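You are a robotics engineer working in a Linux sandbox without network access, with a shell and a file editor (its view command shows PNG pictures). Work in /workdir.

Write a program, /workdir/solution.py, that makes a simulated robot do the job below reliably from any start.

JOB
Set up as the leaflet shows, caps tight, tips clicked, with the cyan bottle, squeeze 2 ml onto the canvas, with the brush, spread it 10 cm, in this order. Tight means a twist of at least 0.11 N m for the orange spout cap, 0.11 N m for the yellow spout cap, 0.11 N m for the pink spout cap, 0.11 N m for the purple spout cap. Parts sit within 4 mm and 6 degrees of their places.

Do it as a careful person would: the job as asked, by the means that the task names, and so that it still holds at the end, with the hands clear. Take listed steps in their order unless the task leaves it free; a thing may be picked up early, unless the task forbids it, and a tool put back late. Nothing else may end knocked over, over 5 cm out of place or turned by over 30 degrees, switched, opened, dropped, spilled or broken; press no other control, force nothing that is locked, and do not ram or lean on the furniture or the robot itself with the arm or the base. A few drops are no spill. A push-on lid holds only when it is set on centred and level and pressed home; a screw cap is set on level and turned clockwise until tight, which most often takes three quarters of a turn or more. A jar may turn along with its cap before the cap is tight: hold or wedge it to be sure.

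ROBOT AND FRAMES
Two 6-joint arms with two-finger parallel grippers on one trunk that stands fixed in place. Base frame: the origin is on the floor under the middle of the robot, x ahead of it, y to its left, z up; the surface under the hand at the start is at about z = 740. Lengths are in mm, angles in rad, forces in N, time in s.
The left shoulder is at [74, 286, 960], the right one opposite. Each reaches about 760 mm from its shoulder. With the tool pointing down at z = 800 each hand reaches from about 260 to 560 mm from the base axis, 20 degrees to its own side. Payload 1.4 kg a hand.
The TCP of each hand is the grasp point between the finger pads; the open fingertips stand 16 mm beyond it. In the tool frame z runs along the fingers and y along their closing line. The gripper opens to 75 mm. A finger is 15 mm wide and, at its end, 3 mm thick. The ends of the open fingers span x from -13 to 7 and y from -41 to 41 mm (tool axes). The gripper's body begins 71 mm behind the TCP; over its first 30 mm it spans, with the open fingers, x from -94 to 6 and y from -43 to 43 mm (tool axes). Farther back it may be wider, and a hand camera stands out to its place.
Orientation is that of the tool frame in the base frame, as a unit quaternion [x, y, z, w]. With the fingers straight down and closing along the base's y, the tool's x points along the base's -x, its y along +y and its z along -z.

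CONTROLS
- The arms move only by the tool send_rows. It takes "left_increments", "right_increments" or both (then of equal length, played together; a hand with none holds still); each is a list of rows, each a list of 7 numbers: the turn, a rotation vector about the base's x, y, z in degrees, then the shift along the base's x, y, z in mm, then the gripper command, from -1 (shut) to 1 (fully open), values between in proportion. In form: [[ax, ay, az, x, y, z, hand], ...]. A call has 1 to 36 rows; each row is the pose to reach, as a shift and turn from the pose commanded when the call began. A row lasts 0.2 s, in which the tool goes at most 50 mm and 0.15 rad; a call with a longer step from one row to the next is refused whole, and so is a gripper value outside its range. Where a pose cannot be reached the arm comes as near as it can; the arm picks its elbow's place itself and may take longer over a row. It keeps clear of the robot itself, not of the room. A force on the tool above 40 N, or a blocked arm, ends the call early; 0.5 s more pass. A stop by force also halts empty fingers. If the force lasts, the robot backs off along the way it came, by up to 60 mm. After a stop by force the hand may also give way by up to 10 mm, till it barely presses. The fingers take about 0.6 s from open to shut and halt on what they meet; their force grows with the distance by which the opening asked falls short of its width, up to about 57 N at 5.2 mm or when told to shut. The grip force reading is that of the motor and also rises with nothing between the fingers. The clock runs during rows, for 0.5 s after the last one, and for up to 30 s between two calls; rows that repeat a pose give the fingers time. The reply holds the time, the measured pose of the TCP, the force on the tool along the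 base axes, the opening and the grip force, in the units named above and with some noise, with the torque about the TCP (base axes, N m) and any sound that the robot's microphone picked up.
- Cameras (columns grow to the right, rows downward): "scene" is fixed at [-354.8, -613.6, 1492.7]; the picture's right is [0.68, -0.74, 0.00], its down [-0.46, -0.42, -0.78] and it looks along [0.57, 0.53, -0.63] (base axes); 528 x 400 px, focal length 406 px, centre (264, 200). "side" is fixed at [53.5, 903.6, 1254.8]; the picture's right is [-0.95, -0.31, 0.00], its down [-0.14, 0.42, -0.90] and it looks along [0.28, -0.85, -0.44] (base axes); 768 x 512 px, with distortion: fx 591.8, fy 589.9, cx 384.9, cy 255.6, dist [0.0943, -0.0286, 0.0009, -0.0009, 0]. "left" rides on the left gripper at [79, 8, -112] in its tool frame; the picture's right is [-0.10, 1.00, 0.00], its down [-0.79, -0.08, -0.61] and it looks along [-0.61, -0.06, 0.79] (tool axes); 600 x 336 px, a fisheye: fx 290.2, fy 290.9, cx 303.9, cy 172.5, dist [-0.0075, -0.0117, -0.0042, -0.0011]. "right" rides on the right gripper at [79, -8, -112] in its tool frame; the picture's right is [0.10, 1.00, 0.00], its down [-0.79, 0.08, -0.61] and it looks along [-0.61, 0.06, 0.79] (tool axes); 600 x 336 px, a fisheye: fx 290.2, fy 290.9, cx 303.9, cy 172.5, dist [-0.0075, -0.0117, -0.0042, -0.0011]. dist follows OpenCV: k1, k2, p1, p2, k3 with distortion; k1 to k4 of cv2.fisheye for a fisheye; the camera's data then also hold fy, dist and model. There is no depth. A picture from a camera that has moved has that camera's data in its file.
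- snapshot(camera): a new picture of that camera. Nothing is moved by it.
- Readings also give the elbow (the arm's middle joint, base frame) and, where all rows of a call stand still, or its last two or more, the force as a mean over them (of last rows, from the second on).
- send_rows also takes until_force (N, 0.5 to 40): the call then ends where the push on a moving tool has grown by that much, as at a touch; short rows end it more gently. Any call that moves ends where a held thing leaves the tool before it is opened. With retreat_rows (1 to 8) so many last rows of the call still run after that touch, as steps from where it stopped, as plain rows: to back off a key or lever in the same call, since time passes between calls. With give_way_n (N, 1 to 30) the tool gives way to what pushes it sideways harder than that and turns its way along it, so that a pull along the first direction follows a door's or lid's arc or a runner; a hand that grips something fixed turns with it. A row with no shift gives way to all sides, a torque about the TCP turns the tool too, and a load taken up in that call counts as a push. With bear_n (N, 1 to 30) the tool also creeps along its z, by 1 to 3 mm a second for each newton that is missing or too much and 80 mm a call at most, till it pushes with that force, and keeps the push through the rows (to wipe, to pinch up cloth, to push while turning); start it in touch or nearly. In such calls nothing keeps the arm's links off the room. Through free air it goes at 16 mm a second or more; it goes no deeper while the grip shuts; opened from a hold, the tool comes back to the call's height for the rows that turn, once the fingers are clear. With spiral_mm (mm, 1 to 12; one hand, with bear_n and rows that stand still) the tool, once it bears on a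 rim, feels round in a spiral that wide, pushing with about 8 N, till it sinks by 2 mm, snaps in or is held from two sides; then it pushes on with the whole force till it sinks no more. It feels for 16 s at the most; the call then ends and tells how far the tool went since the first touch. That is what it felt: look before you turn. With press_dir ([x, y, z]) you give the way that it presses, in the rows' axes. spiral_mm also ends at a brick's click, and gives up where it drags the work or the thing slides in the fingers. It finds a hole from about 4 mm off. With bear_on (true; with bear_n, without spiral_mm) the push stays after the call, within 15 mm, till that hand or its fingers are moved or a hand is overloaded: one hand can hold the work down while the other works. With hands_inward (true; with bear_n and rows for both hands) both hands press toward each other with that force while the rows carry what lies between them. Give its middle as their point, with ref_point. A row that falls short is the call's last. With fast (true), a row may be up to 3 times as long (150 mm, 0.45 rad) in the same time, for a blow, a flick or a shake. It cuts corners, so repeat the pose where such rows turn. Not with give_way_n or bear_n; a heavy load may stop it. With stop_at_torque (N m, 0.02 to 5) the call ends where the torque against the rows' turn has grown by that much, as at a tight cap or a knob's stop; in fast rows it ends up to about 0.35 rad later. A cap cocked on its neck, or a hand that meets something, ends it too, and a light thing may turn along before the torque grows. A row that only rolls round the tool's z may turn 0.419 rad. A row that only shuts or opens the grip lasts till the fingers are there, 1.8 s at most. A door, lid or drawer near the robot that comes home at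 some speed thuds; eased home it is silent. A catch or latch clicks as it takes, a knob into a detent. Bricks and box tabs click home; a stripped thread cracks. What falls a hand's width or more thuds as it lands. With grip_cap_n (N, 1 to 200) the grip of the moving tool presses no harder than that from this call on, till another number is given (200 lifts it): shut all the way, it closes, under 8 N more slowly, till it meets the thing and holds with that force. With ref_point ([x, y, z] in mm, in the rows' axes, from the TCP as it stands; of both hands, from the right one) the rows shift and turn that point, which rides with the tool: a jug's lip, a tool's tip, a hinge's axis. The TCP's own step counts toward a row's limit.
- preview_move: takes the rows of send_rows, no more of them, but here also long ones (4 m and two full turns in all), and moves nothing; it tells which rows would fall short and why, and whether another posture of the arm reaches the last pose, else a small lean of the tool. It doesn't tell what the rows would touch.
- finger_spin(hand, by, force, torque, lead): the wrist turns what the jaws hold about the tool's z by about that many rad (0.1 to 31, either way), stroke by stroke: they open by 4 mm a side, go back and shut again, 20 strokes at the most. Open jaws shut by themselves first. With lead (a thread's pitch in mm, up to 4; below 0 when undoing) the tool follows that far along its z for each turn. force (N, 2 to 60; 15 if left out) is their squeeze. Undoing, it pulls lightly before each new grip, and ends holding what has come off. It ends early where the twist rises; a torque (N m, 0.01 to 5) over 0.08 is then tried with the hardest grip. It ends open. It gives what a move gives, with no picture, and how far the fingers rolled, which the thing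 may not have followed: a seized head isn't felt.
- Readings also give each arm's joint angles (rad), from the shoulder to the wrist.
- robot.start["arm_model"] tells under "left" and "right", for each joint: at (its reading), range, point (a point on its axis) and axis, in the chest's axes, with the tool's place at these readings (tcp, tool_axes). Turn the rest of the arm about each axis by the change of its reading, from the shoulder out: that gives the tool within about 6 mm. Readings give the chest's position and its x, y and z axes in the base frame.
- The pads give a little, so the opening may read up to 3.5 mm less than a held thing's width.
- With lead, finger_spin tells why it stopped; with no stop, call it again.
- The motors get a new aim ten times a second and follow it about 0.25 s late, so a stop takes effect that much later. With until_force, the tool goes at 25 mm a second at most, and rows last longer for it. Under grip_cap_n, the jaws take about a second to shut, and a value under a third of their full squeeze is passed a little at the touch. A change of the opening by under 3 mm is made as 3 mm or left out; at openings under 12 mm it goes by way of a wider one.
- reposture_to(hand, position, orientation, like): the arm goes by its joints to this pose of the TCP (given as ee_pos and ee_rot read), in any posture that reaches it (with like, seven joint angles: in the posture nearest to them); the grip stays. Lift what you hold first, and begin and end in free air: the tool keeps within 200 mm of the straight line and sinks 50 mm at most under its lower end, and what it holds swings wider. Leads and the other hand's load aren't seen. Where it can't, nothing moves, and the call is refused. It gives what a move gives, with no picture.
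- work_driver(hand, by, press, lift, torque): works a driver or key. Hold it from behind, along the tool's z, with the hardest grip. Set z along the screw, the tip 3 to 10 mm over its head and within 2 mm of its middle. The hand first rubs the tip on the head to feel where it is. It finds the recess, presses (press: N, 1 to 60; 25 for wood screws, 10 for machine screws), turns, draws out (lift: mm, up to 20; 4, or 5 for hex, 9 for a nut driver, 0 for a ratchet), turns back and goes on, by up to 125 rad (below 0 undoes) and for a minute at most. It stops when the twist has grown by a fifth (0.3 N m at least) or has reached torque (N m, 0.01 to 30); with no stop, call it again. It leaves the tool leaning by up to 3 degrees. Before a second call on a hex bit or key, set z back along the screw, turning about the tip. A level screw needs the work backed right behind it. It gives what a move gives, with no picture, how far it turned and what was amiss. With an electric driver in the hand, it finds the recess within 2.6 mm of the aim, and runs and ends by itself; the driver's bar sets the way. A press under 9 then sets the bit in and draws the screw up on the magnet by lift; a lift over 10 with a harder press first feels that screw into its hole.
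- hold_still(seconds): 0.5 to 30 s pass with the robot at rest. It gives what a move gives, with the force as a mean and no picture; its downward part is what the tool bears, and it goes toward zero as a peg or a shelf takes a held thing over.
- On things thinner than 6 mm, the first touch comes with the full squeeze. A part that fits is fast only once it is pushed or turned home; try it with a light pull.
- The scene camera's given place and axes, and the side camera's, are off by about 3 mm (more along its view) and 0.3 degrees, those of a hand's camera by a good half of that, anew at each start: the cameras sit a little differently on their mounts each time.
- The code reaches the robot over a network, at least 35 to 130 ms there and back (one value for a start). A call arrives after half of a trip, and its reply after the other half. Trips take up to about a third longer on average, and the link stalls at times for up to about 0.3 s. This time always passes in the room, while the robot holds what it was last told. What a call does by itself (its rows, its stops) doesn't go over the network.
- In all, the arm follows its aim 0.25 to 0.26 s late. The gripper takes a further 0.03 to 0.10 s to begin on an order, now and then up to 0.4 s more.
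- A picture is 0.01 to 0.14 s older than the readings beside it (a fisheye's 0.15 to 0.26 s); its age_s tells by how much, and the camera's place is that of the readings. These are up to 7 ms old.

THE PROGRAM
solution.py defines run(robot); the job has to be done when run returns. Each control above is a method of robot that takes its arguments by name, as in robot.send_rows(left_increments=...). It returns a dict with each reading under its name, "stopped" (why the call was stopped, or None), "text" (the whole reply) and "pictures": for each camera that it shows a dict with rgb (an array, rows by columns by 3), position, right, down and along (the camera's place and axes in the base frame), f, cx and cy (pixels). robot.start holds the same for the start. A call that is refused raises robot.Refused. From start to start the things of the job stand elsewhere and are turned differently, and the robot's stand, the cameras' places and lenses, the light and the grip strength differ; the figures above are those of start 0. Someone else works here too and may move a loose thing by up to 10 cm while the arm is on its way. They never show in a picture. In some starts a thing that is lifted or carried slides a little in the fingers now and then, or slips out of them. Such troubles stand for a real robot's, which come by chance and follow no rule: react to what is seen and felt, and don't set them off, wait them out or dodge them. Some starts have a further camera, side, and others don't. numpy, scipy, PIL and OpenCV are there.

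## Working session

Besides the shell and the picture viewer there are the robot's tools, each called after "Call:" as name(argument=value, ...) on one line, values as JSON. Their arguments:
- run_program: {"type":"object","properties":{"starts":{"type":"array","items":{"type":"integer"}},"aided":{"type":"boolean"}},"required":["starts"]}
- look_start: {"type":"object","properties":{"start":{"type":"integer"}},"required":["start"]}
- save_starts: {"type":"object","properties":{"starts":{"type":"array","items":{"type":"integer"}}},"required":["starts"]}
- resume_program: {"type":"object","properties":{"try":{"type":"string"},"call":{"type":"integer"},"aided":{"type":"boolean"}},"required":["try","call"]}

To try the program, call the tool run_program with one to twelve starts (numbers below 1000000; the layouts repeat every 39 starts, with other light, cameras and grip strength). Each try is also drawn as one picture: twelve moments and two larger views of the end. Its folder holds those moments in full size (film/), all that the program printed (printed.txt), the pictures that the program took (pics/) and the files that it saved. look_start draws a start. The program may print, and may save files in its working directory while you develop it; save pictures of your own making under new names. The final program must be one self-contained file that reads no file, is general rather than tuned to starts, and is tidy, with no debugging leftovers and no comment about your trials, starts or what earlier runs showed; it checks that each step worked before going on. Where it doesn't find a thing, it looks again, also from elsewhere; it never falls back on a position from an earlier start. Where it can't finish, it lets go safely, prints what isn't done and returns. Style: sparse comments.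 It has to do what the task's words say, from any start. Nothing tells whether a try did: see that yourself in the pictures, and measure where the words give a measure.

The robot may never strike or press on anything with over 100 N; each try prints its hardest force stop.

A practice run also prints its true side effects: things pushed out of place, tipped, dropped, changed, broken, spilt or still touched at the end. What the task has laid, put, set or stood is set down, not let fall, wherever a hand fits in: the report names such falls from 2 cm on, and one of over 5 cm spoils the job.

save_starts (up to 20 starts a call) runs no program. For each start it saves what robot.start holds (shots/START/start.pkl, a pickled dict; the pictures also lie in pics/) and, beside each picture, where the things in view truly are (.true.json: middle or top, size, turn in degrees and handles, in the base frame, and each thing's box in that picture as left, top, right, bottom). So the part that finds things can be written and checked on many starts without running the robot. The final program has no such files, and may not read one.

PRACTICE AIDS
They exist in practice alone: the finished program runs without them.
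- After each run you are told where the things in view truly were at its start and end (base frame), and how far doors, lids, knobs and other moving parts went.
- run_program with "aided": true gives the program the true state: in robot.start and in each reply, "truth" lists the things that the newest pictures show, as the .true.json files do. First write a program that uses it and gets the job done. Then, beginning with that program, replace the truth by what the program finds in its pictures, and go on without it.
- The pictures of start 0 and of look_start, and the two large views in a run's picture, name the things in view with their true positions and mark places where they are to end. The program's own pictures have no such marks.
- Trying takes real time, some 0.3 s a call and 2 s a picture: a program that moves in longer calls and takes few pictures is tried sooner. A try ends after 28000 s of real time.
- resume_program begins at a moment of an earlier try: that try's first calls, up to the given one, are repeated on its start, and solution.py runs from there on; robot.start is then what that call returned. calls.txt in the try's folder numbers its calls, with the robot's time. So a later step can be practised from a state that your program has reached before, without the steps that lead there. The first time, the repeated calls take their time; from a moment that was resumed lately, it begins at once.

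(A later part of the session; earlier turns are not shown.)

```bash
cd /workdir/w; ls; wc -l src/*; cat src/e_world.py
```

```text
a.png
b.png
ba.py
ba_P.npy
build.py
c.png
colors.py
crop.py
d.png
db.pkl
dev.py
devhooks.py
dump.py
dumpall.py
dumpl.py
dumpv.py
e.png
e1.py
e2.py
e3.py
e4.py
e5.py
e50.py
ed.py
errfit.py
errs.py
exp1.py
exp2.py
exp3.py
fit1.pkl
full.py
geo.py
kin.py
lag.pkl
lay.py
lg.sh
lib0.py
log.txt
mkdb.py
mock.py
mockall.sh
mont.py
slides.py
sm.sh
src
src_old1
src_old10
src_old2
src_old3
src_old4
src_old5
src_old6
src_old7
src_old8
src_old9
startviews.pkl
t1.py
t10.py
t100.py
t11.py
t12.py
t13.py
t14.py
t15.py
t16.py
t17.py
t18.py
t19.py
t2.py
t20.py
t21.py
t22.py
t23.py
t24.py
t25.py
t26.py
t27.py
t28.py
t29.py
t3.py
t30.py
t31.py
t32.py
t33.py
t34.py
t4.py
t40.py
t41.py
t42.py
t43.py
t5.py
t50.py
t51.py
t52.py
t53.py
t54.py
t55.py
t56.py
t57.py
t58.py
t59.py
t6.py
t60.py
t61.py
t62.py
t63.py
t64.py
t65.py
t66.py
t67.py
t7.py
t70.py
t71.py
t72.py
t73.py
t74.py
t75.py
t76.py
t77.py
t78.py
t8.py
t80.py
t81.py
t82.py
t83.py
t84.py
t85.py
t86.py
t9.py
t90.py
t91.py
t92.py
t93.py
t94.py
t95.py
t96.py
t97.py
t98.py
t99.py
tr.py
trayfit.py
truth.py
v005.pkl
x1.py
x2.py
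x3.py
x4.py
x5.py
x6.py
x7.py
xc.py
y1.py
y2.py
y3.py
y4.py
y5.py
y6.py
y7.py
y8.py
y9.py
   257 src/a_base.py
   256 src/b_view.py
   358 src/c_things.py
   186 src/d_arm.py
   443 src/e_world.py
   415 src/f_hands.py
   256 src/g_job.py
   228 src/h_paint.py
  2399 total


# ---------------------------------------------------------------- what is known of the room

PARKED = {"left": np.array([0.35, 0.0, 1.6, 1.25, 0.0, 0.0]), "right": np.array([-0.15, 0.0, 1.6, 1.25, 0.0, 0.0])}
SURVEY = {"left": [(290, 90, 960, -35, -5), (290, 240, 960, -20, -8), (280, 380, 960, 10, -8), (420, 250, 960, -60, 25),
                   (380, 160, 940, -10, 15)],
          "right": [(290, -90, 975, 35, -3), (280, -270, 975, 20, -5), (270, -400, 975, -10, -5), (440, -320, 975, 0, 12),
                    (430, -230, 975, 65, 25), (400, -160, 975, 10, 15)]}


def postures():
    """Many tool poses from the arm's foot, from which to choose one to look from."""
    q = np.random.default_rng(2).uniform((-1.3, -0.6, 0.6, -0.6, -1.1, -1.6), (1.3, 1.3, 2.4, 1.45, 1.1, 1.6), (150000, 6))
    tools = links(q[joint_room(q) > 0.06])[-1]
    return tools[(tools[:, 0, 3] > 130) & (np.abs(tools[:, 2, 3] - 50) < 150) & (tools[:, 2, 2] < -0.3)]


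POSTURES = postures()


def in_sight(cameras, points, slack=0.0):
    """Whether points lie well within a hand camera's picture and clear of its fingers."""
    x, y, z = np.moveaxis(apply(inverse(cameras), points), -1, 0)
    return (np.abs(x) < (0.8 + 2 * slack) * z) & (y > -(0.42 + slack) * z) & (y * z < 0.6 * x ** 2 - (0.25 - slack / 2) * z ** 2) & (z > 170)


def crowding(clearance):
    return np.where(clearance > 0, (7 / (np.abs(clearance) + 1.5)) ** 2, np.inf)


class World:
    """The arms, the things, and the ways of looking at them and of moving among them."""

    def __init__(self, robot):
        self.robot, self.calibration = robot, Calibration()
        self.arms = [Arm(robot, self.calibration, side) for side in FEET]
        self.tray = Thing("tray", "tray")
        self.tray.put(self.calibration.tray())
        self.canvas, self.brush = Thing("canvas", "canvas", "marble"), Thing("brush", "brush", "orange")
        self.cyan, self.cup = Thing("cyan bottle", "squeeze bottle", "teal"), Thing("drip cup", "cup", "hollow")
        self.risers = [Thing("riser", "riser", "sky") for _ in FRAMES]
        self.bottles, self.caps, self.tips = ([Thing(f"{colour} {kind}", kind, colour) for colour in COLOURS]
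                                              for kind in ("bottle", "cap", "tip"))
        self.things = [self.canvas, self.brush, *self.risers, self.cyan, *self.bottles, self.cup, *self.caps, *self.tips]
        self.fixtures = [self.tray]
        self.plate = Thing("base plate", "room", pieces=[block((-90, 172), (-445, 445), (790, 862))])
        self.plate.put(np.eye(4))
        self.room = [self.plate]
        self.white = {}

    def other(self, arm):
        return self.arms[arm is self.arms[0]]

    def solids(self, *without):
        return [thing for thing in self.fixtures + self.things if thing.local is not None
                and not any(thing is left or thing.rides_on(left) for left in without)]

    def standing(self, *without):
        """What may hide a thing in a picture."""
        return ([thing for thing in self.solids(*without) if thing in self.fixtures or not thing.lost]
                + [self.plate] + [arm.fingers() for arm in self.arms])

    def rests(self, thing):
        """The levels and attitudes in which to seek a thing; one that has been handled may have fallen."""
        if thing.home is None:
            return [(thing.level, np.eye(4))]
        levels = {TABLE, MAT + 2, RACK_TOP, thing.level, self.canvas.level + 17.6}
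        rests = [(level, attitude) for level in levels for attitude in thing.attitudes()]
        rises = () if thing.site is None else {0, thing.site.depth}
        return rests + [(thing.site.pose[2, 3] + rise, np.eye(4)) for rise in rises]

    def has_room(self, thing, place, others):
        """Whether a thing could rest at a place: on the table, on another thing, or at the site it was meant for."""
        site = None if thing.site is None else thing.site.pose[:3, 3]
        if site is not None and norm(place - site) < 15 + thing.site.depth and -1 < place[2] - site[2] < thing.site.depth + 1:
            return True
        x, y = apply(inverse(self.tray.pose), place)[0, :2]
        below, above = np.min([other.distance(place + np.array([(0, 0, -2), (0, 0, 8)])) for other in others], 0)
        return -215 < x < 340 and abs(y) < 700 and above > 4 and (place[2] in (TABLE, thing.level) or below < 6)

    # Looking

    def look(self, arm):
        """Takes a picture and learns from the tray in it where the camera is."""
        picture = self.robot.snapshot(camera=arm.side)["pictures"][arm.side]
        arm.q = solve_joints(inverse(FEET[arm.side]) @ View.stated_pose(picture) @ inverse(MOUNTS[arm.side]))
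        view = View(picture, *self.calibration.expect(arm.side, arm.q, arm.drift))
        view.arm, view.q, view.drift = arm, arm.q, arm.drift
        view.clear &= 1 - view.silhouette(finger_hulls(arm.gap), 3, self.calibration.mount(arm.side))
        centres, radii = (rows[2 * len(FINGER_BALLS):] for rows in self.other(arm).balls(self.other(arm).q, 0, False))
        for pixel, size in zip(view.project(centres), radii / norm(centres - view.eye) * view.focal[0]):
            cv2.circle(view.clear, tuple(map(int, pixel)), int(1.1 * size) + 2, 0, -1)
        view.white = self.white.get(arm.side, view.white)
        view.placed = self.place_view(view)
        if view.placed:
            arm.trim = self.calibration.trim(arm.side, arm.q, arm.drift, view.pose)
            if arm.side not in self.white and view.balance(apply(self.tray.pose, BARE_TABLE)):
                self.white[arm.side] = view.white
        else:
            view.pose = arm.pose @ self.calibration.mount(arm.side)
            view.doubt = spread(0.7, 0.15)
        DEV.viewed(self, view)  # dev
        return view

    def place_view(self, view):
        """Fits a view to the tray, which may have slid; tells whether that worked."""
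        calibration, tray, state = self.calibration, self.tray.pose, (view.arm.side, view.q, view.drift)
        hidden = view.silhouette([hull for thing in self.solids() + [self.other(view.arm).fingers()]
                                  if thing is not self.tray and norm(thing.pose[:2, 3] - view.eye[:2]) < 700 for hull in thing.hulls()], 2)
        saved = calibration.covariance.copy()
        best = None
        for slide in (0, 4, 50):
            calibration.loosen_tray(slide, slide / 5)
            view.pose, view.doubt = calibration.expect(*state)
            vague = view.doubt.diagonal()[:3].max() > 3 ** 2 or view.doubt.diagonal()[3:].max() > (0.7 * DEG) ** 2
            start = None
            if view.doubt.diagonal()[:3].max() > 12 ** 2 or view.doubt.diagonal()[3:].max() > (1.2 * DEG) ** 2:
                start = nudged(view.pose, search(lambda x: tray_match(view, tray, nudged(view.pose, x), hidden), view.doubt))
            fit = fit_camera(view, tray, start, hidden, (8, 5, 3, 2) if vague else (5, 3, 2))
            if fit is None:
                break
            step = difference(fit[0], view.pose)
            surprise = step @ np.linalg.solve(view.doubt, step)
            DEV.note("tray", slide, fit[3], surprise, step * (1, 1, 1, 57.3, 57.3, 57.3))  # dev
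            if fit[3] > (0.7 if slide > 10 else 0.55) and surprise < 25:
                best = fit
                break
        if best is None:
            calibration.covariance = saved
            view.pose, view.doubt = calibration.expect(*state)
            return False
        view.doubt = np.linalg.inv(np.linalg.inv(view.doubt) + best[1]) + spread(0.15, 0.03)
        view.pose = calibration.learn(*state, *best[:3])
        self.tray.put(calibration.tray())
        return True

    def seek(self, thing, views, within=np.inf):
        """Searches the views for a thing, near its last place if asked; tells whether it was found."""
        others = self.standing(thing)

        def allowed(place):
            return (thing.local is None or norm(place[:2] - thing.pose[:2, 3]) < within) and self.has_room(thing, place, others)

        found = find(thing, views, self.rests(thing), others, allowed)
        DEV.note("seek", thing.name, found and (round(float(found[0]), 2), found[1][:3, 3]))  # dev
        if found is None or found[0] < thing.convincing:
            return False
        thing.put(found[1])
        thing.doubt, thing.lost = found[2], False
        return True

    def refit(self, thing, view, slide=4.0, wide=False):
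        """Measures a standing thing anew. Gives None if it is out of sight, else whether it is there."""
        others = self.standing(thing)
        doubt = resting(thing, slide) + (0 if thing.home is None else thing.doubt)
        pose, doubt = track(thing, doubt, [view], others) if wide else fit_thing(thing, thing.pose, doubt, [view], others)
        score, count = likeness(thing, pose, [view], others)
        DEV.note("refit", thing.name, score, count, difference(pose, thing.pose) * (1, 1, 1, 57.3, 57.3, 57.3), np.sqrt(doubt.diagonal()[:2]))  # dev
        if count < 10:
            return None
        if score < thing.convincing:
            return False
        thing.put(pose, thing.carrier)
        thing.doubt, thing.lost = doubt, False
        return True

    def gauge(self, doubts, views):
        """Measures things together with the cameras; each has its own doubt against what carries it."""
        things = list(doubts)
        owners = things + [view.arm for view in views]
        poses = [thing.pose for thing in things] + [view.pose for view in views]
        chain = np.eye(6 * len(owners)).reshape(len(owners), 6, -1)
        for i, thing in enumerate(things):
            if thing.carrier in owners:
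                j = owners.index(thing.carrier)
                chain[i] += lever(poses[i][:3, 3] - poses[j][:3, 3]) @ chain[j]
                if j >= len(things):
                    poses[i] = poses[j] @ inverse(self.calibration.mount(thing.carrier.side)) @ thing.local
        chain = chain.reshape(6 * len(owners), -1)
        doubt = chain @ block_diag(*doubts.values(), *(view.doubt for view in views)) @ chain.T
        found, covariance = adjust(things, poses[:len(things)], doubt, views, self.standing())
        for i, owner in enumerate(owners): DEV.note("   gauge", getattr(owner, "name", None) or owner.side, difference(found[i], poses[i]) * D6, np.sqrt(covariance.diagonal()[6 * i:6 * i + 6]) * D6)  # dev
        for view, pose in zip(views, found[len(things):]):
            view.pose, view.arm.trim = pose, self.calibration.trim(view.arm.side, view.q, view.drift, pose)
        for thing, pose in zip(things, found):
            thing.put(pose, thing.carrier)
        for view in views: DEV.draw(self, view, "gauge", things)  # dev

    def look_both(self, arm):
        """A view from the other hand and one from this one, both placed against the tray as it is now."""
        first, tray = self.look(self.other(arm)), self.tray.pose
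        second = self.look(arm)
        if first.placed:
            first.pose = self.tray.pose @ inverse(tray) @ first.pose
        return [first, second]

    def review(self, view):
        """Checks the loose things in a view and follows those that have been moved."""
        for thing in self.things:
            if thing.carrier is None and not thing.lost and norm(thing.pose[:3, 3] - view.eye) < 480:
                score, count = likeness(thing, thing.pose, [view], self.standing(thing))
                if count >= 16 and score < 0.6 * thing.convincing and self.refit(thing, view) is False:
                    thing.lost = True
        for thing in self.things:
            if thing.lost and thing.home is None:
                self.seek(thing, [view], 140)

    def viewpoints(self, arm, middle, without, floor, across=None, margin=0.0, berth=None, marks=None):
        """Joint angles from which the hand's camera has a free sight of a place, and if it can of some marks, the best first.

        It looks from above, or else across the line of sight from another eye. With a margin, that much around
        the place must be clear of the other hand and of its load. With a berth, the arm keeps that far from
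        the other one, also when that goes down.
        """
        partner, mount = self.other(arm), self.calibration.mount(arm.side)
        tools = np.vstack([arm.target[None], self.calibration.foot(arm.side) @ POSTURES])
        tools = tools[in_sight(tools @ mount, middle)[:, 0] & (tools[:, 2, 3] > floor)]
        q, cameras = arm.motors(tools), tools @ mount
        eyes, (x, _, z) = cameras[:, :3, 3], apply(inverse(cameras), middle)[:, 0].T
        reach = norm(eyes - middle)
        rays = (middle - eyes) / reach[:, None]
        way = joint_way(q, arm.goal)
        cost = reach / 100 + np.abs(x / z) + way / 400 + (way > 5) + 0.25 * (q[:, 4:] ** 2).sum(1)
        if marks is not None:
            cost += 12 * (1 - in_sight(cameras, marks, 0.17).mean(1))
        if across is not None:
            sight = middle - across
            cost += 2.5 / (norm(np.cross(rays, sight / norm(sight))) + 0.01) + 4 * (rays[:, 2] + 0.5) ** 2
        else:
            cost += 4 * (1 + rays[:, 2])
        centres, radii = partner.balls(partner.q, partner.gap, margin > 0)
        along = (centres - middle) @ rays.T
        gaps = np.sqrt(np.maximum(norm(centres - middle)[:, None] ** 2 - np.minimum(along, 0) ** 2, 0)) - radii[:, None]
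        cost += np.interp(gaps.min(0), (-3, 4 + margin, 12 + margin), (6, 1, 0))
        best = np.argsort(np.where(joint_room(q) > 0.03, cost, np.inf))[:400]
        q, eyes, cost = q[best], eyes[best], cost[best]
        rays, reach = rays[best], reach[best]  # dev
        for other in self.solids(*self.arms, *without) + self.room[:2]:
            start, ends = apply(inverse(other.pose), middle)[0], apply(inverse(other.pose), eyes)
            for grow, price in (4.0, 4.0), (15.0, 1.0):
                cost += price * np.any([pierces(piece, start, ends, grow, False) for piece in other.pieces], 0)
        if len(q) == 0:
            return q
        roomy = self.clearance(arm, q, 30, partner=partner.held is not None) > 20
        for drop in (0, 40) if berth else ():
            roomy &= self.apart(arm.balls(q, 30), partner, partner.motors(shift(0, 0, -drop) @ partner.pose)) > berth
        DEV.note("   viewpoints", arm.side, across is not None, len(q), np.sum(roomy), np.sort(cost[roomy])[:3], rays[roomy][cost[roomy].argmin()] if np.any(roomy) else "", reach[roomy][cost[roomy].argmin()] if np.any(roomy) else "")  # dev
        return q[roomy][np.argsort(cost[roomy])]

    def nearest(self, place):
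        return min(self.arms, key=lambda arm: norm(FEET[arm.side][:3, 3] - place))

    def look_at(self, place, without=(), floor=TABLE + 185, **options):
        """Looks at a place with a free hand, the nearer if it can; gives None if neither can."""
        for arm in self.nearest(place), self.other(self.nearest(place)):
            for choice in self.viewpoints(arm, place, without, floor, **options)[:1] if arm.held is None else ():
                self.travel(arm, choice, 10)
                view = self.look(arm)
                self.review(view)
                return view
        return None

    def inspect(self, thing, slide=4.0):
        """Looks at a thing from above and measures it; tells whether it is there."""
        view = self.look_at(apply(thing.pose, thing.middle)[0], (thing,), thing.level + 185)
        there = None if view is None else self.refit(thing, view, slide)
        thing.lost = thing.lost if there is None else not there
        return not thing.lost

    def make_sure(self, thing):
        """Takes a closer look at a find; it takes two views to tell how a thing lies that may have fallen."""
        if thing.home is None or thing.fold == 1:
            return self.inspect(thing)
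        middle, thing.lost = apply(thing.pose, thing.middle)[0], True
        first = self.look_at(middle, (thing,), middle[2] + 130)
        second = first and self.look_at(middle, (thing,), middle[2] + 100, across=first.eye)
        return first is not None and self.seek(thing, [view for view in (first, second) if view], 40 + thing.radius)

    def hunt(self, thing, looks=30):
        """Looks for a lost thing, first around its last place and then all over the table."""
        places = apply(self.tray.pose, grid(np.arange(-170, 300, 90), np.arange(-630, 631, 90), [TABLE]))
        last = self.tray.pose[:3, 3] + (0, -250, TABLE) if thing.local is None else thing.pose[:3, 3]
        places = np.vstack([last, places[np.argsort(norm(places - last))]])
        for _ in range(looks):
            if len(places) == 0:
                break
            view = self.look_at(places[0] + (0, 0, 10), (thing,), TABLE + 210)
            places = places[1:]
            if view is not None:
                if (not thing.lost or self.seek(thing, [view])) and self.make_sure(thing):
                    return True
                hidden = view.silhouette([hull for other in self.standing(thing, self.tray) if other is not self.plate
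                                          for hull in other.hulls()], 4)
                seen = view.sees(places) & (view.sample(hidden, view.project(places), False) == 0) if len(places) else []
                places = places[~(seen & (norm(places - view.eye) < 340))] if len(places) else places
        return False

    def locate(self, thing, accuracy=2.0):
        """Makes sure of a loose thing's place, and looks for others that have gone missing."""
        for other in self.things:
            if other.lost and other.local is not None and other is not thing and not self.hunt(other, 4):
                other.local = None
        if not thing.lost and thing.doubt[:2, :2].trace() > accuracy ** 2:
            self.inspect(thing)
        if thing.lost and not self.hunt(thing):
            raise Failed(f"the {thing.name} was not found")

    def watch(self, worker, middle, without, across=True, margin=0.0, berth=58.0):
        """Brings the free hand's camera to where it sees what the working hand does at a place."""
        arm, eye = self.other(worker), (worker.pose @ self.calibration.mount(worker.side))[:3, 3]
        for choice in self.viewpoints(arm, middle, without, TABLE + 130, eye if across else None, margin, berth)[:60:20]:
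            corners = self.route(arm, choice, arm.gap)[1] if joint_way(arm.goal, choice) > 5 else ()
            if corners is not None:
                if len(corners):
                    self.go(arm, corners, 10)
                return True
        self.travel(arm, PARKED[arm.side])
        return False

    def survey(self):
        """Calibrates both hands on the tray and finds the things."""
        views = []
        for arm in self.arms:
            self.go(arm, PARKED[arm.side], 10, 0)
        for swing in 0, 15, -15:
            for arm in self.arms:
                if arm.side not in self.white:
                    for x, y, z, azimuth, tilt in SURVEY[arm.side]:
                        self.go(arm, arm.motors(hand_pose((x, y, z), (azimuth + swing) * DEG, (tilt + abs(swing) / 2) * DEG)))
                        views.append(self.look(arm))
                    self.go(arm, PARKED[arm.side], rest=0)
        if len(self.white) < 2:
            raise Failed("the tray was not found")
        for view in views:
            view.white, view.cache = self.white[view.arm.side], {}
            view.placed = view.placed or self.place_view(view)
        for view in views:
            view.pose, view.doubt = self.calibration.expect(view.arm.side, view.q, view.drift)
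            fit = fit_camera(view, self.tray.pose)
            if fit is not None and fit[3] > 0.55:
                view.pose = fit[0]
        self.furnish(find_leaflet(views + [View(self.robot.start["pictures"]["scene"])], self.tray.pose))
        for thing in self.things:
            self.seek(thing, views)
        self.locate(self.canvas, np.inf)
        stand = Thing("stand", "stand")
        stand.put(self.canvas.pose @ shift(0, 0, -50))
        self.fixtures.append(stand)
        for thing in self.things:
            if thing.lost:
                self.hunt(thing, 12)
        DEV.surveyed(self, views)  # dev

    def furnish(self, foot):
        """Adds the side wall and the leaflet; an unseen leaflet is given all the room behind the rack."""
        half = 360 if foot is None else 235
        wedge = Piece([(x, y, z) for y in (-half, half) for x, z in ((-6, 0), (146, 268), (280, 0), (280, 268))])
        leaflet, wall = Thing("leaflet", "room", pieces=[wedge]), Thing("wall", "room", pieces=[block((-300, 500), (-800, -720), (TABLE, 1400))])
        leaflet.put(self.tray.pose @ shift(185, 0, TABLE) if foot is None else foot)
        wall.put(self.tray.pose)
        self.room += [leaflet, wall]

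    # Moving

    def clearance(self, arm, q, gap, without=(), load=True, partner=True):
        """The least distance between the arm and the room, for each set of joint angles."""
        centres, radii = arm.balls(q, gap, load)
        above = centres[..., 2] - radii - TABLE
        # The fingertips may go right down to the table.
        above[..., :8] += 12
        least = above.min(-1)
        low, high = centres.min((0, 1)) - 90, centres.max((0, 1)) + 90
        for thing in self.solids(arm, *without) + self.room:
            middle = apply(thing.pose, thing.middle)[0]
            if norm(middle - np.clip(middle, low, high)) < thing.radius:
                least = np.minimum(least, (thing.distance(centres) - radii).min(-1))
        if partner:
            least = np.minimum(least, self.apart((centres, radii), self.other(arm), self.other(arm).q) - 30)
        return least

    def apart(self, balls, arm, q):
        """How far each set of balls stays from an arm at joint angles."""
        (centres, radii), (there, sizes) = balls, arm.balls(q, arm.gap)
        gaps = cdist(centres.reshape(-1, 3), there[18:]) - sizes[18:]
        return (gaps.min(1).reshape(centres.shape[:2]) - radii).min(-1)

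    def route(self, arm, goal, gap):
        """A short and roomy way in joint space: its cost beyond that of the straight way, and its corners."""
        ends = np.array([arm.goal, goal])
        poses = self.calibration.tool(arm.side, ends)
        upright = arm.held is not None and lean(poses @ arm.held.local).max() < 8 * DEG
        inward = (FEET[arm.side][:3, 3] - poses[:, :3, 3]) * (1, 1, 0)
        inward /= norm(inward)[:, None]
        rng = np.random.default_rng(1)
        lifts = grid((0, 35, 80, 130), (0, 35, 80, 130))
        plain = np.zeros((len(lifts), 2, 3))
        plain[..., 2] = lifts
        varied = rng.uniform(0, 120, (40, 2, 1)) * inward + rng.uniform((-25, -25, 20), (25, 25, 220), (40, 2, 3))
        best, sunk = (np.inf, None), max(3 - self.clearance(arm, ends[:1], gap)[0], 0)
        for offsets in (plain, varied):
            vias = np.clip(arm.motors(shift(*np.moveaxis(offsets, -1, 0)) @ poses), JOINT_LOW + 0.02, JOINT_HIGH - 0.02)
            for pair in vias:
                corners = np.vstack([ends[0], pair, ends[1]])
                length = np.r_[0, np.cumsum(joint_way(corners[:-1], corners[1:]) + 1e-6)]
                if length[-1] / 100 > best[0]:
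                    continue
                at = np.linspace(0, length[-1], 3 + int(length[-1] / 22))[1:-1]
                q = np.stack([np.interp(at, length, c) for c in corners.T], 1)
                allowance = np.clip(18 - 0.3 * np.minimum(at, length[-1] - at), 0, None) + np.interp(at, (30, 90), (sunk, 0))
                cost = length[-1] / 100 + 3 * crowding(self.clearance(arm, q, gap) - 10 + allowance).max()
                if upright:
                    cost += (lean(self.calibration.tool(arm.side, q) @ arm.held.local).max() / (14 * DEG)) ** 4
                if cost < best[0]:
                    best = cost, corners[1:]
            if best[0] < joint_way(*ends) / 100 + 4:
                break
        return best[0] - joint_way(*ends) / 100, best[1]

    def travel(self, arm, goal, opening=None, rest=1):
        """Takes an arm to joint angles; the other arm is parked if it is in the way and can be."""
        if joint_way(arm.goal, goal) < 5:
            return
        other, gap = self.other(arm), max(arm.gap, opening or 0)
        movable = other.held is None and joint_way(other.goal, PARKED[other.side]) > 20
        crowded = movable and self.clearance(arm, goal[None], gap, [self.tray, *self.things])[0] < 25
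        cost, corners = (np.inf, None) if crowded else self.route(arm, goal, gap)
        if movable and cost > 6:
            retreat = self.route(other, PARKED[other.side], other.gap)[1]
            if retreat is not None:
                self.go(other, retreat, rest=0)
            corners = self.route(arm, goal, gap)[1]
        if corners is None:
            raise Failed("no free way for the arm")
        self.go(arm, corners, opening, rest)

    def park(self, arm):
        self.travel(arm, PARKED[arm.side], rest=0)

    def go(self, arm, corners, opening=None, rest=1):
        arm.trim = np.zeros(6)
        if not arm.follow(corners, 40.0 if arm.held is None else 30.0, opening, rest):
            raise Failed("the arm was stopped on its way")
```

```bash
cd /workdir/w; cat src/f_hands.py
```

```text
# ---------------------------------------------------------------- picking up and setting down

TILTS = np.array([-16, -8, 0, 8, 16, 24, 31, 37, 42, 46, 50, 55, 60, 63, 65, 67, 72]) * DEG
RISE = 32.0
CANT = 5 * DEG


def holds_of(thing):
    """Tool poses in a thing's frame, one for each tilt that suits it."""
    tilts = {"squeeze bottle": TILTS[9:], "brush": TILTS[:12]}.get(thing.kind, TILTS)
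    if not thing.upright:
        tilts = np.outer((-1, 1), (42, 46, 50, 55, 60, 66, 72, 79, 86)).ravel() * DEG
    height = thing.grip.height + 5.5 * (np.abs(np.sin(tilts)) + np.cos(tilts))
    holds = hand_pose(np.outer(height, (0, 0, 1)), 0.0, tilts) @ shift(0, 0, -11)
    return shift(-8) @ np.vstack([holds, turn("z", np.pi) @ holds]) if thing.kind == "brush" else holds


def spins_of(thing):
    return turn("z", np.arange(thing.fold) * 2 * np.pi / thing.fold)


def clear_of(thing, tool, share=1.0):
    """Where the open hand comes from and goes back to: above the thing, or behind it if it is taken from the side."""
    if thing.kind in ("squeeze bottle", "canvas"):
        return tool @ shift(0, 0, -48 * share)
    return shift(0, 0, RISE * share) @ tool


def canted(angle):
    """Tips a riser onto its front left foot, or with a negative angle onto the right one."""
    angle = np.asarray(angle, float)[..., None]
    corner = np.where(angle < 0, (22.3, -22.3, 0), (22.3, 22.3, 0))
    return swung(np.eye(4), corner, np.cross((0, 0, 1), corner) * np.abs(angle) / norm(corner)[..., None])


class Site:
    """Where a thing is to go: a pose on a carrier, entered from above by some depth. If keyed, its heading counts."""

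    def __init__(self, carrier, local, depth=0.0, keyed=False):
        self.carrier, self.local, self.depth, self.keyed = carrier, local, depth, keyed

    @property
    def pose(self):
        return self.local if self.carrier is None else self.carrier.pose @ self.local


class Hands(World):
    """Takes things from place to place."""

    # Planning

    def rate_way(self, arm, tools, gap, without, load=False):
        """The cost of going through tool poses; their first axis runs along the way."""
        q = arm.motors(tools)
        room = joint_room(q).min(0)
        good, cost = room > 0.0, np.full(room.shape, np.inf)
        if good.any():
            clearance = self.clearance(arm, q[:, good].reshape(-1, 6), gap, without, load, False)
            cost[good] = (crowding(clearance.reshape(len(q), -1).min(0) - 1) + (0.12 / (room[good] + 0.02)) ** 2
                          + 0.25 * (q[0, good, 4:] ** 2).sum(-1))
        return cost

    def rate(self, arm, thing, site, holds):
        """The cost of working on a thing at a site, for each hold and each spin of the thing."""
        poses = site.pose @ spins_of(thing)
        tools = poses @ holds[:, None]
        way = [tools, clear_of(thing, tools, 0.7), shift(0, 0, RISE + site.depth) @ tools]
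        if thing.kind == "riser" and site.depth:
            way.append(shift(0, 0, 12) @ poses @ canted(CANT) @ holds[:, None])
        return self.rate_way(arm, np.array(way), thing.grip.width + 14, (thing,)) + (np.pi - lean(tools)) ** 2

    def spots(self, thing, count):
        """Free places on the table that both arms can reach."""
        places = apply(self.tray.pose, grid(np.arange(-150, 130, 30), np.arange(-390, 391, 30), [TABLE]))
        free = np.min([other.distance(places + (0, 0, height)) for other in self.solids(thing) + self.room for height in (8, 50)], 0)
        reach = np.max([norm(places[:, :2] - foot[:2, 3]) for foot in FEET.values()], 0)
        cost = crowding((free - 28) / 3) + (reach / 480) ** 6
        chosen = []
        while len(chosen) < count and np.isfinite(cost.min()):
            chosen.append(places[cost.argmin()])
            cost[norm(places - chosen[-1]) < 55] = np.inf
        return chosen

    def leg(self, thing, start, end):
        """The best way for one arm to take a thing from site to site: (cost, arm, hold)."""
        holds, best = holds_of(thing), (np.inf, None, None)
        for arm in self.arms:
            there = self.rate(arm, thing, end, holds)
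            if there.min() < best[0]:
                cost = self.rate(arm, thing, start, holds) + np.minimum(there, there.min(1)[:, None] + 15 * end.keyed)
                tilt, spin = np.unravel_index(cost.argmin(), cost.shape)
                if cost.min() < best[0]:
                    best = cost.min(), arm, spins_of(thing)[spin] @ holds[tilt]
        return best

    def plan(self, thing, site, toll=6.0):
        """The next move of a thing toward its site, straight or, for a toll, by way of a stop: (cost, arm, hold, site)."""
        start = Site(None, thing.pose)
        best = *self.leg(thing, start, site), site
        for place in self.spots(thing, 5) if best[0] > toll + 4 else ():
            for angle in (0, 30, 60) if thing.fold == 4 else (0, 120, 240) if site.keyed else (0,):
                stop = Site(None, shift(*place) @ turn("z", angle * DEG), keyed=site.keyed)
                cost, arm, hold = self.leg(thing, start, stop)
                if cost + toll < best[0]:
                    cost += toll + self.leg(thing, stop, site)[0]
                    best = (cost, arm, hold, stop) if cost < best[0] else best
        DEV.note("plan", thing.name, best[0], best[1] and best[1].side, "direct" if best[3] is site else best[3].pose[:2, 3], best[1] and 180 - lean(best[2]) / DEG)  # dev
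        return best

    # Measuring

    def in_hand(self, arm, slide, swing):
        """The doubt of a held thing, which can slide and swing between the pads."""
        axes = np.kron(np.eye(2), arm.pose[:3, :3]) @ lever(arm.held.local[:3, 3] - (0, 0, 11))
        return axes @ spread((slide, 0.7, slide), (0.3, swing, 0.3)) @ axes.T

    def stack(self, thing):
        """The doubts of a thing in the rack and of those under it, the lowest first."""
        if thing is None or thing is self.tray:
            return {}
        own = spread((1.2, 1.2, 0.3), (0.1, 0.1, 0.01)) if thing.carrier is self.tray else spread(0.2, (0.2, 0.2, 0.01))
        return {**self.stack(thing.carrier), thing: own}

    def views_of(self, arm, watched):
        return self.look_both(arm) if watched else [self.look(arm)]

    def slid(self, arm, views):
        """The held thing's pose if the views plainly show that it has slid down between the pads, else None."""
        thing, others, across = arm.held, self.standing(), arm.pose[:3, 1]
        down, drops = across * across[2] - (0, 0, 1), np.arange(-2, 16.0)
        poses = shift(*np.outer(down / norm(down), drops)) @ thing.pose
        own = copy.copy(views[-1])
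        own.pose = arm.pose @ self.calibration.mount(arm.side)
        total, count = np.sum([[contrast(view, outline(view, thing, pose, others), pose, 2.5) for pose in poses]
                               for view in views[:-1] + [own]], 0).T
        scores = total / (count + 3)
        DEV.note("  slid?", thing.name, drops[scores.argmax()], scores.max(), scores.max() - scores[drops <= 2].max(), "SLID" * int(scores.max() > max(0.4, scores[drops <= 2].max() + 0.08)))  # dev
        return poses[scores.argmax()] if scores.max() > max(0.4, scores[drops <= 2].max() + 0.08) else None

    def measure(self, arm, carrier, watched, slide=1.2, swing=0.5):
        """Measures how the held thing lies in the hand, which is about as it was taken unless it has slid."""
        thing, views = arm.held, self.views_of(arm, watched)
        thing.local = arm.grasp
        pose = self.slid(arm, views)
        if pose is not None:
            thing.put(pose, arm)
            slide, swing = max(slide, 2.5), max(swing, 1.5)
        self.gauge({**self.stack(carrier), thing: self.in_hand(arm, slide, swing)}, views)
        if slide > 2:
            arm.grasp = thing.local
        DEV.note("measured", thing.name, likeness(thing, thing.pose, views, self.standing()), thing.pose[:3, 3], "lean", lean(thing.pose) / DEG, DEV.true(thing))  # dev

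    # Acting

    def pick(self, arm, thing, hold):
        width, _, squeeze, weight = thing.grip
        if thing.kind == "riser":
            spin = turn("z", np.arctan2(-hold[0, 1], hold[1, 1]))
            thing.local, hold = thing.local @ spin, inverse(spin) @ hold
        planned = thing.pose
        self.travel(arm, arm.motors(clear_of(thing, planned @ hold)), width + 14)
        view = self.look(arm)
        there = self.refit(thing, view, max(1.5, np.sqrt(thing.doubt[:2, :2].trace())))
        if there is False:
            there = self.refit(thing, view, 8.0, wide=True)
        DEV.draw(self, view, "pick", [thing])  # dev
        thing.lost = there is False
        step = difference(thing.pose, planned)
        self.review(view)
        if there is False or norm(step[:3]) > 10 or abs(step[5]) > 12 * DEG:
            raise Failed(f"the {thing.name} has been moved")
        tool = thing.pose @ hold
        thing.home = thing.pose if thing.home is None else thing.home
        arm.settle(clear_of(thing, tool, 0.19))
        arm.wiggle(arm.motors(clear_of(thing, tool, np.array([0.12, 0.05, 0, 0, 0, 0]))), np.linspace(1.6, 0.5, 6))
        for _ in range(3):
            DEV.note("at grasp", difference(tool, arm.pose)[:3], DEV.true(thing), thing.pose[:3, 3])  # dev
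            if not 2 < norm(difference(tool, arm.pose)[:3] * (1, 1, 0.6)) < 9:
                break
            arm.settle(tool)
        if norm(difference(tool, arm.pose)[:3]) < 8:
            arm.grip(0, LIGHT if thing is self.cyan and not thing.upright else squeeze)
        if abs(arm.gap - width + 1) > 4:
            arm.grip(width + 14)
            arm.glide(clear_of(thing, arm.target))
            thing.lost = True
            raise Failed(f"the fingers missed the {thing.name}")
        offset = (inverse(tool) @ arm.pose)[:3, 3]
        arm.take(thing, hold, shift(offset[0], 0, offset[2]))
        arm.glide(shift(0, 0, RISE) @ arm.target, force=(0, 0, weight))

    def bring(self, arm, site):
        """Carries the held thing above its site; gives the tool's pose as a function of the thing's place there."""
        thing = arm.held
        as_held, as_planned = self.rate(arm, thing, site, np.array([inverse(thing.local), arm.hold]))
        cost = np.minimum(as_held, as_planned + 30) + 15 * site.keyed * (np.arange(thing.fold) > 0)
        if np.isinf(cost.min()):
            raise Failed(f"the {thing.name} cannot be brought to its place")
        spin = spins_of(thing)[cost.argmin()]

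        def tool(height, x=0.0, y=0.0, cant=0.0):
            return site.pose @ spin @ shift(x, y, height) @ canted(cant) @ inverse(thing.local)

        self.travel(arm, arm.motors(tool(site.depth + 24)))
        return tool

    def line_up(self, arm, site, watched, pose, tolerance):
        """Settles at a pose, which is a function of what has been measured, till the cameras agree."""
        for _ in range(4):
            arm.settle(pose())
            self.measure(arm, site.carrier, watched)
            DEV.note("lined up", difference(arm.pose, pose())[:3])  # dev
            if norm(difference(arm.pose, pose())[:2]) < tolerance:
                break

    def enter(self, arm, site, tool, watched, attempt):
        """Lowers a round thing lightly into the site, circling after a first attempt; tells whether it went in."""
        self.line_up(arm, site, watched, lambda: tool(site.depth + 6), 1.8)
        radius = (0, 1.8, 3.0, 4.0)[attempt % 4]
        row = np.arange(22 if radius else 12)
        height = np.interp(row, (1, 9), (site.depth + 5, max(site.depth - 12, -3)))
        circle = np.interp(row, (5, 10, 16, 20), (0, 0.6, 1, 0)) * radius * np.exp(0.9j * row)
        arm.wiggle(arm.motors(tool(height, circle.real, circle.imag)), np.interp(row, (0, len(row) - 4, len(row)), (1.2, 1.3, 0.4)))
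        DEV.note("entered", attempt, difference(arm.pose, tool(0))[:3])  # dev
        return difference(arm.pose, tool(0))[2] < max(site.depth - 7, site.depth / 2)

    def seat(self, arm, site, tool, watched, attempt):
        """Dips one foot of a riser into the frame, slides it into the corner, eases off each wall and rights it."""
        side = -1 if attempt % 2 and joint_room(arm.motors(tool(12, cant=-CANT))) > 0.02 else 1
        self.line_up(arm, site, watched, lambda: tool(site.depth + 5, -2.5, -2.5 * side, side * CANT), 2.5)
        keys = np.array([(0, 9, -2.5, -2.5, 1), (5, 1, -2.5, -2.5, 1), (10, 0, 3, 4.5, 1), (14, -0.5, -2.5, 4.5, 1), (17, -0.5, 2.5, 4.5, 1),
                         (21, -1, 2.5, -2, 0.8), (24, -1, 0.5, 1, 0.3), (28, -2, 0, 0, 0)])
        row = np.arange(29)
        height, x, y, cant = (np.interp(row, keys[:, 0], column) for column in keys.T[1:])
        arm.wiggle(arm.motors(tool(height, x, y * side, cant * side * CANT)), np.interp(row, (0, 25, 29), (1.2, 1.3, 0.4)))
        DEV.note("entered", attempt, difference(arm.pose, tool(0))[:3])  # dev
        return difference(arm.pose, tool(0))[2] < site.depth / 2

    def click(self, arm, site, tool, watched, attempt):
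        """Sets a push fit on and presses it home; tells whether it snapped."""
        x, y = [(0, 0), (0, 0), (-1.3, 0), (1.3, 0), (0, 1.3), (0, -1.3)][attempt % 6]
        self.line_up(arm, site, watched, lambda: tool(site.depth + 5, x, y), 1.3)
        arm.wiggle(arm.motors(tool(np.linspace(site.depth + 4, site.depth - 0.5, 8), x, y)), np.linspace(1.4, 0.5, 8))
        DEV.note("slipped on", attempt, difference(arm.pose, tool(0, x, y)) * D6)  # dev
        if norm(difference(arm.pose, tool(0, x, y))[:2]) > 2.2:
            return False
        for press in 14, 20:
            shares = np.array([0.04, 0.12, 0.25, 0.4, 0.55, 0.7, 0.85, 1, 1, 0.8, 0.6, 0.4, 0.2, 0])
            heights = np.interp(np.arange(len(shares)), (1, 7), (site.depth - 0.5, 0)) - press * shares / 8
            arm.play(arm.motors(tool(heights, x, y)), force=np.outer(press * shares, (0, 0, -1)), rest=1)
            miss = difference(arm.pose, tool(0, x, y))
            DEV.note("pressed", press, miss * D6)  # dev
            if "snap" in arm.heard:
                return True
            if miss[2] < 3 or norm(miss[:2]) > 3.5:
                break
        self.measure(arm, site.carrier, watched)
        miss = difference(arm.held.pose, site.pose)
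        return miss[2] < 2 and norm(miss[:2]) < 2.5

    def set_down(self, arm, site):
        thing = arm.held
        tool = self.bring(arm, site)
        scene = arm, site.pose[:3, 3] + (0, 0, site.depth + 18), (site.carrier,)
        watched = site.depth > 0 and self.watch(*scene)
        self.measure(arm, site.carrier, watched)
        if site.depth:
            insert = {"riser": self.seat, "tip": self.click}.get(thing.kind, self.enter)
            for attempt in range(8):
                if insert(arm, site, tool, watched, attempt):
                    break
                arm.glide(tool(site.depth + 8))
                if arm.adrift:
                    watched = self.watch(*scene, berth=80 + 10 * attempt)
                if attempt % 2:
                    self.measure(arm, site.carrier, watched, 3.0, 3.0)
            else:
                raise Failed(f"the {thing.name} does not go into its place")
        else:
            arm.settle(tool(6))
        arm.glide(tool(-3), 5.0, force=(0, 0, -1), rest=1)
        DEV.note("down", difference(arm.pose, tool(0)) * D6)  # dev
        self.calibration.loosen_tray(0.5, 0.1)
        place = site.pose[:3, 3] if site.depth else (*thing.pose[:2, 3], site.pose[2, 3])
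        arm.forget(shift(*place) @ turn("z", heading(thing.pose)), site.carrier)
        arm.grip(thing.grip.width + 12)
        arm.glide(clear_of(thing, arm.target), force=np.zeros(3))
        if site.depth:
            self.confirm(thing, site, self.views_of(arm, watched))

    def confirm(self, thing, site, views):
        """Checks that a thing sits in its site; if not, notes where it is and fails."""
        self.gauge({**self.stack(site.carrier), thing: spread((1.5, 1.5, 2.5), (1.5, 1.5, 3 if thing.fold < 5 else 0.01))}, views)
        score, count = likeness(thing, thing.pose, views, self.standing())
        miss = difference(thing.pose, site.pose)
        DEV.note("PLACED", thing.name, score, count, miss[:3], lean(thing.pose) / DEG, DEV.true(thing))  # dev
        seated = norm(miss[:2]) < 3.5 and miss[2] < 3.2
        thing.put(shift(*thing.pose[:2, 3], site.pose[2, 3] + (0 if seated else miss[2])) @ turn("z", heading(thing.pose)), site.carrier)
        if count >= 10 and score < 0.7 * thing.convincing:
            thing.put(shift(*thing.pose[:2, 3], thing.level))
            thing.lost = True
        if thing.lost or not seated:
            raise Failed(f"the {thing.name} does not sit in its place")

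    def set_aside(self, thing):
        """Takes a thing to a free spot; tells whether a hand could."""
        stops = [Site(None, shift(*place) @ turn("z", heading(thing.pose)), keyed=True) for place in self.spots(thing, 4)]
        legs = [(*self.leg(thing, Site(None, thing.pose), stop), stop) for stop in stops]
        _, arm, hold, stop = min(legs, key=lambda leg: leg[0], default=[None] * 4)
        DEV.note("set aside", thing.name, _, arm and arm.side, arm and 180 - lean(hold) / DEG)  # dev
        if arm is not None:
            self.pick(arm, thing, hold)
            self.set_down(arm, stop)
        return arm is not None

    def make_room(self, thing, site, toll, worth):
        """Sets a neighbour aside if moving a thing then costs less than some worth; tells whether it did."""
        loose = [other for other in self.things if other is not thing and other.carrier is None and other.fold > 1 and not other.lost]
        for other in sorted(loose, key=lambda other: norm(other.pose[:2, 3] - thing.pose[:2, 3]))[:4]:
            place, other.local = other.local, None
            helps = self.plan(thing, site, toll)[0] < worth
            other.local = place
            if helps and self.set_aside(other):
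                return True
        return False

    def fetch(self, thing):
        """Brings a thing nearer that cannot go to its site from where it is; a far cap is taken by its spout."""
        thing.grip = GRIPS["spout" if thing.kind == "cap" else thing.kind]
        if not self.set_aside(thing):
            raise Failed(f"the {thing.name} cannot be reached")

    def move(self, thing, site):
        thing.site = site
        for toll in 6, 16, 30, 100:
            thing.grip = GRIPS[thing.kind]
            self.locate(thing, 1.0 if thing.kind == "tip" else 2.0)
            cost, arm, hold, end = self.plan(thing, site, toll)
            if cost > toll + 12 and self.make_room(thing, site, toll, cost - 6):
                cost, arm, hold, end = self.plan(thing, site, toll)
            if arm is None:
                self.fetch(thing)
                continue
            self.pick(arm, thing, hold)
            self.set_down(arm, end)
            if end is site:
                return
        raise Failed(f"the {thing.name} cannot be brought to its place")

    # Recovering

    def put_away(self, arm):
        """Sets the held thing down where it came from, or else on a free spot."""
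        thing = arm.held
        spots = [Site(None, shift(*place)) for place in self.spots(thing, 3) if thing.fold > 1]
        for site in [Site(None, thing.home, keyed=True)] + spots:
            try:
                return self.set_down(arm, site)
            except Failed:
                if arm.held is None:
                    return
        raise Failed(f"the {thing.name} cannot be put down")

    def tidy(self, thing):
        """Makes sure that a tool stands in its place, and takes it there if it has fallen."""
        for _ in range(3):
            self.locate(thing, 0.0)
            step = difference(thing.pose, thing.home)
            if thing.upright and norm(step[:3]) < 30 and (thing.fold > 1 or norm(step[3:]) < 20 * DEG):
                return
            self.move(thing, Site(None, thing.home, keyed=True))
        raise Failed(f"the {thing.name} is not in its place")

    def back_off(self, arm):
        """Takes the hand up, or else back, if it is close to anything."""
        if self.clearance(arm, arm.q[None], arm.gap)[0] < 12:
            if arm.held is None:
                arm.grip(arm.gap + 12)
            poses = nudged(arm.pose, np.c_[np.outer((0, 0.5, 1), -30 * arm.pose[:3, 2]) + (0, 0, 40), np.zeros((3, 3))])
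            reachable = poses[joint_room(arm.motors(poses)) > 0]
            if len(reachable):
                arm.glide(reachable[0], force=np.zeros(3))

    def recover(self):
        """Leaves both hands empty and clear of the things, as far as that can be done."""
        for arm in self.arms:
            with contextlib.suppress(Failed, ValueError):
                self.back_off(arm)
                arm.find_aim(arm.opening)
                if arm.held is not None:
                    self.put_away(arm)

    def insist(self, step, *arguments):
        """Repeats a step that went wrong, after getting the hands free."""
        for remaining in reversed(range(5)):
            try:
                return step(*arguments)
            except (Failed, ValueError) as trouble:
                DEV.note("TROUBLE", type(trouble).__name__, trouble)  # dev
                self.recover()
                if not remaining or any(arm.held for arm in self.arms):
                    raise

    def withdraw(self):
        """Lowers what a hand still holds till it touches, lets it go, and parks both hands."""
        for arm in self.arms:
            with contextlib.suppress(Failed, ValueError):
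                if arm.held is not None:
                    height = apply(arm.held.pose, arm.held.points)[:, 2].min() - TABLE
                    arm.glide(shift(0, 0, -height - 5) @ arm.target, 5.0, until_force=8)
                    arm.forget(arm.held.pose)
                    self.back_off(arm)
                self.travel(arm, PARKED[arm.side])
```

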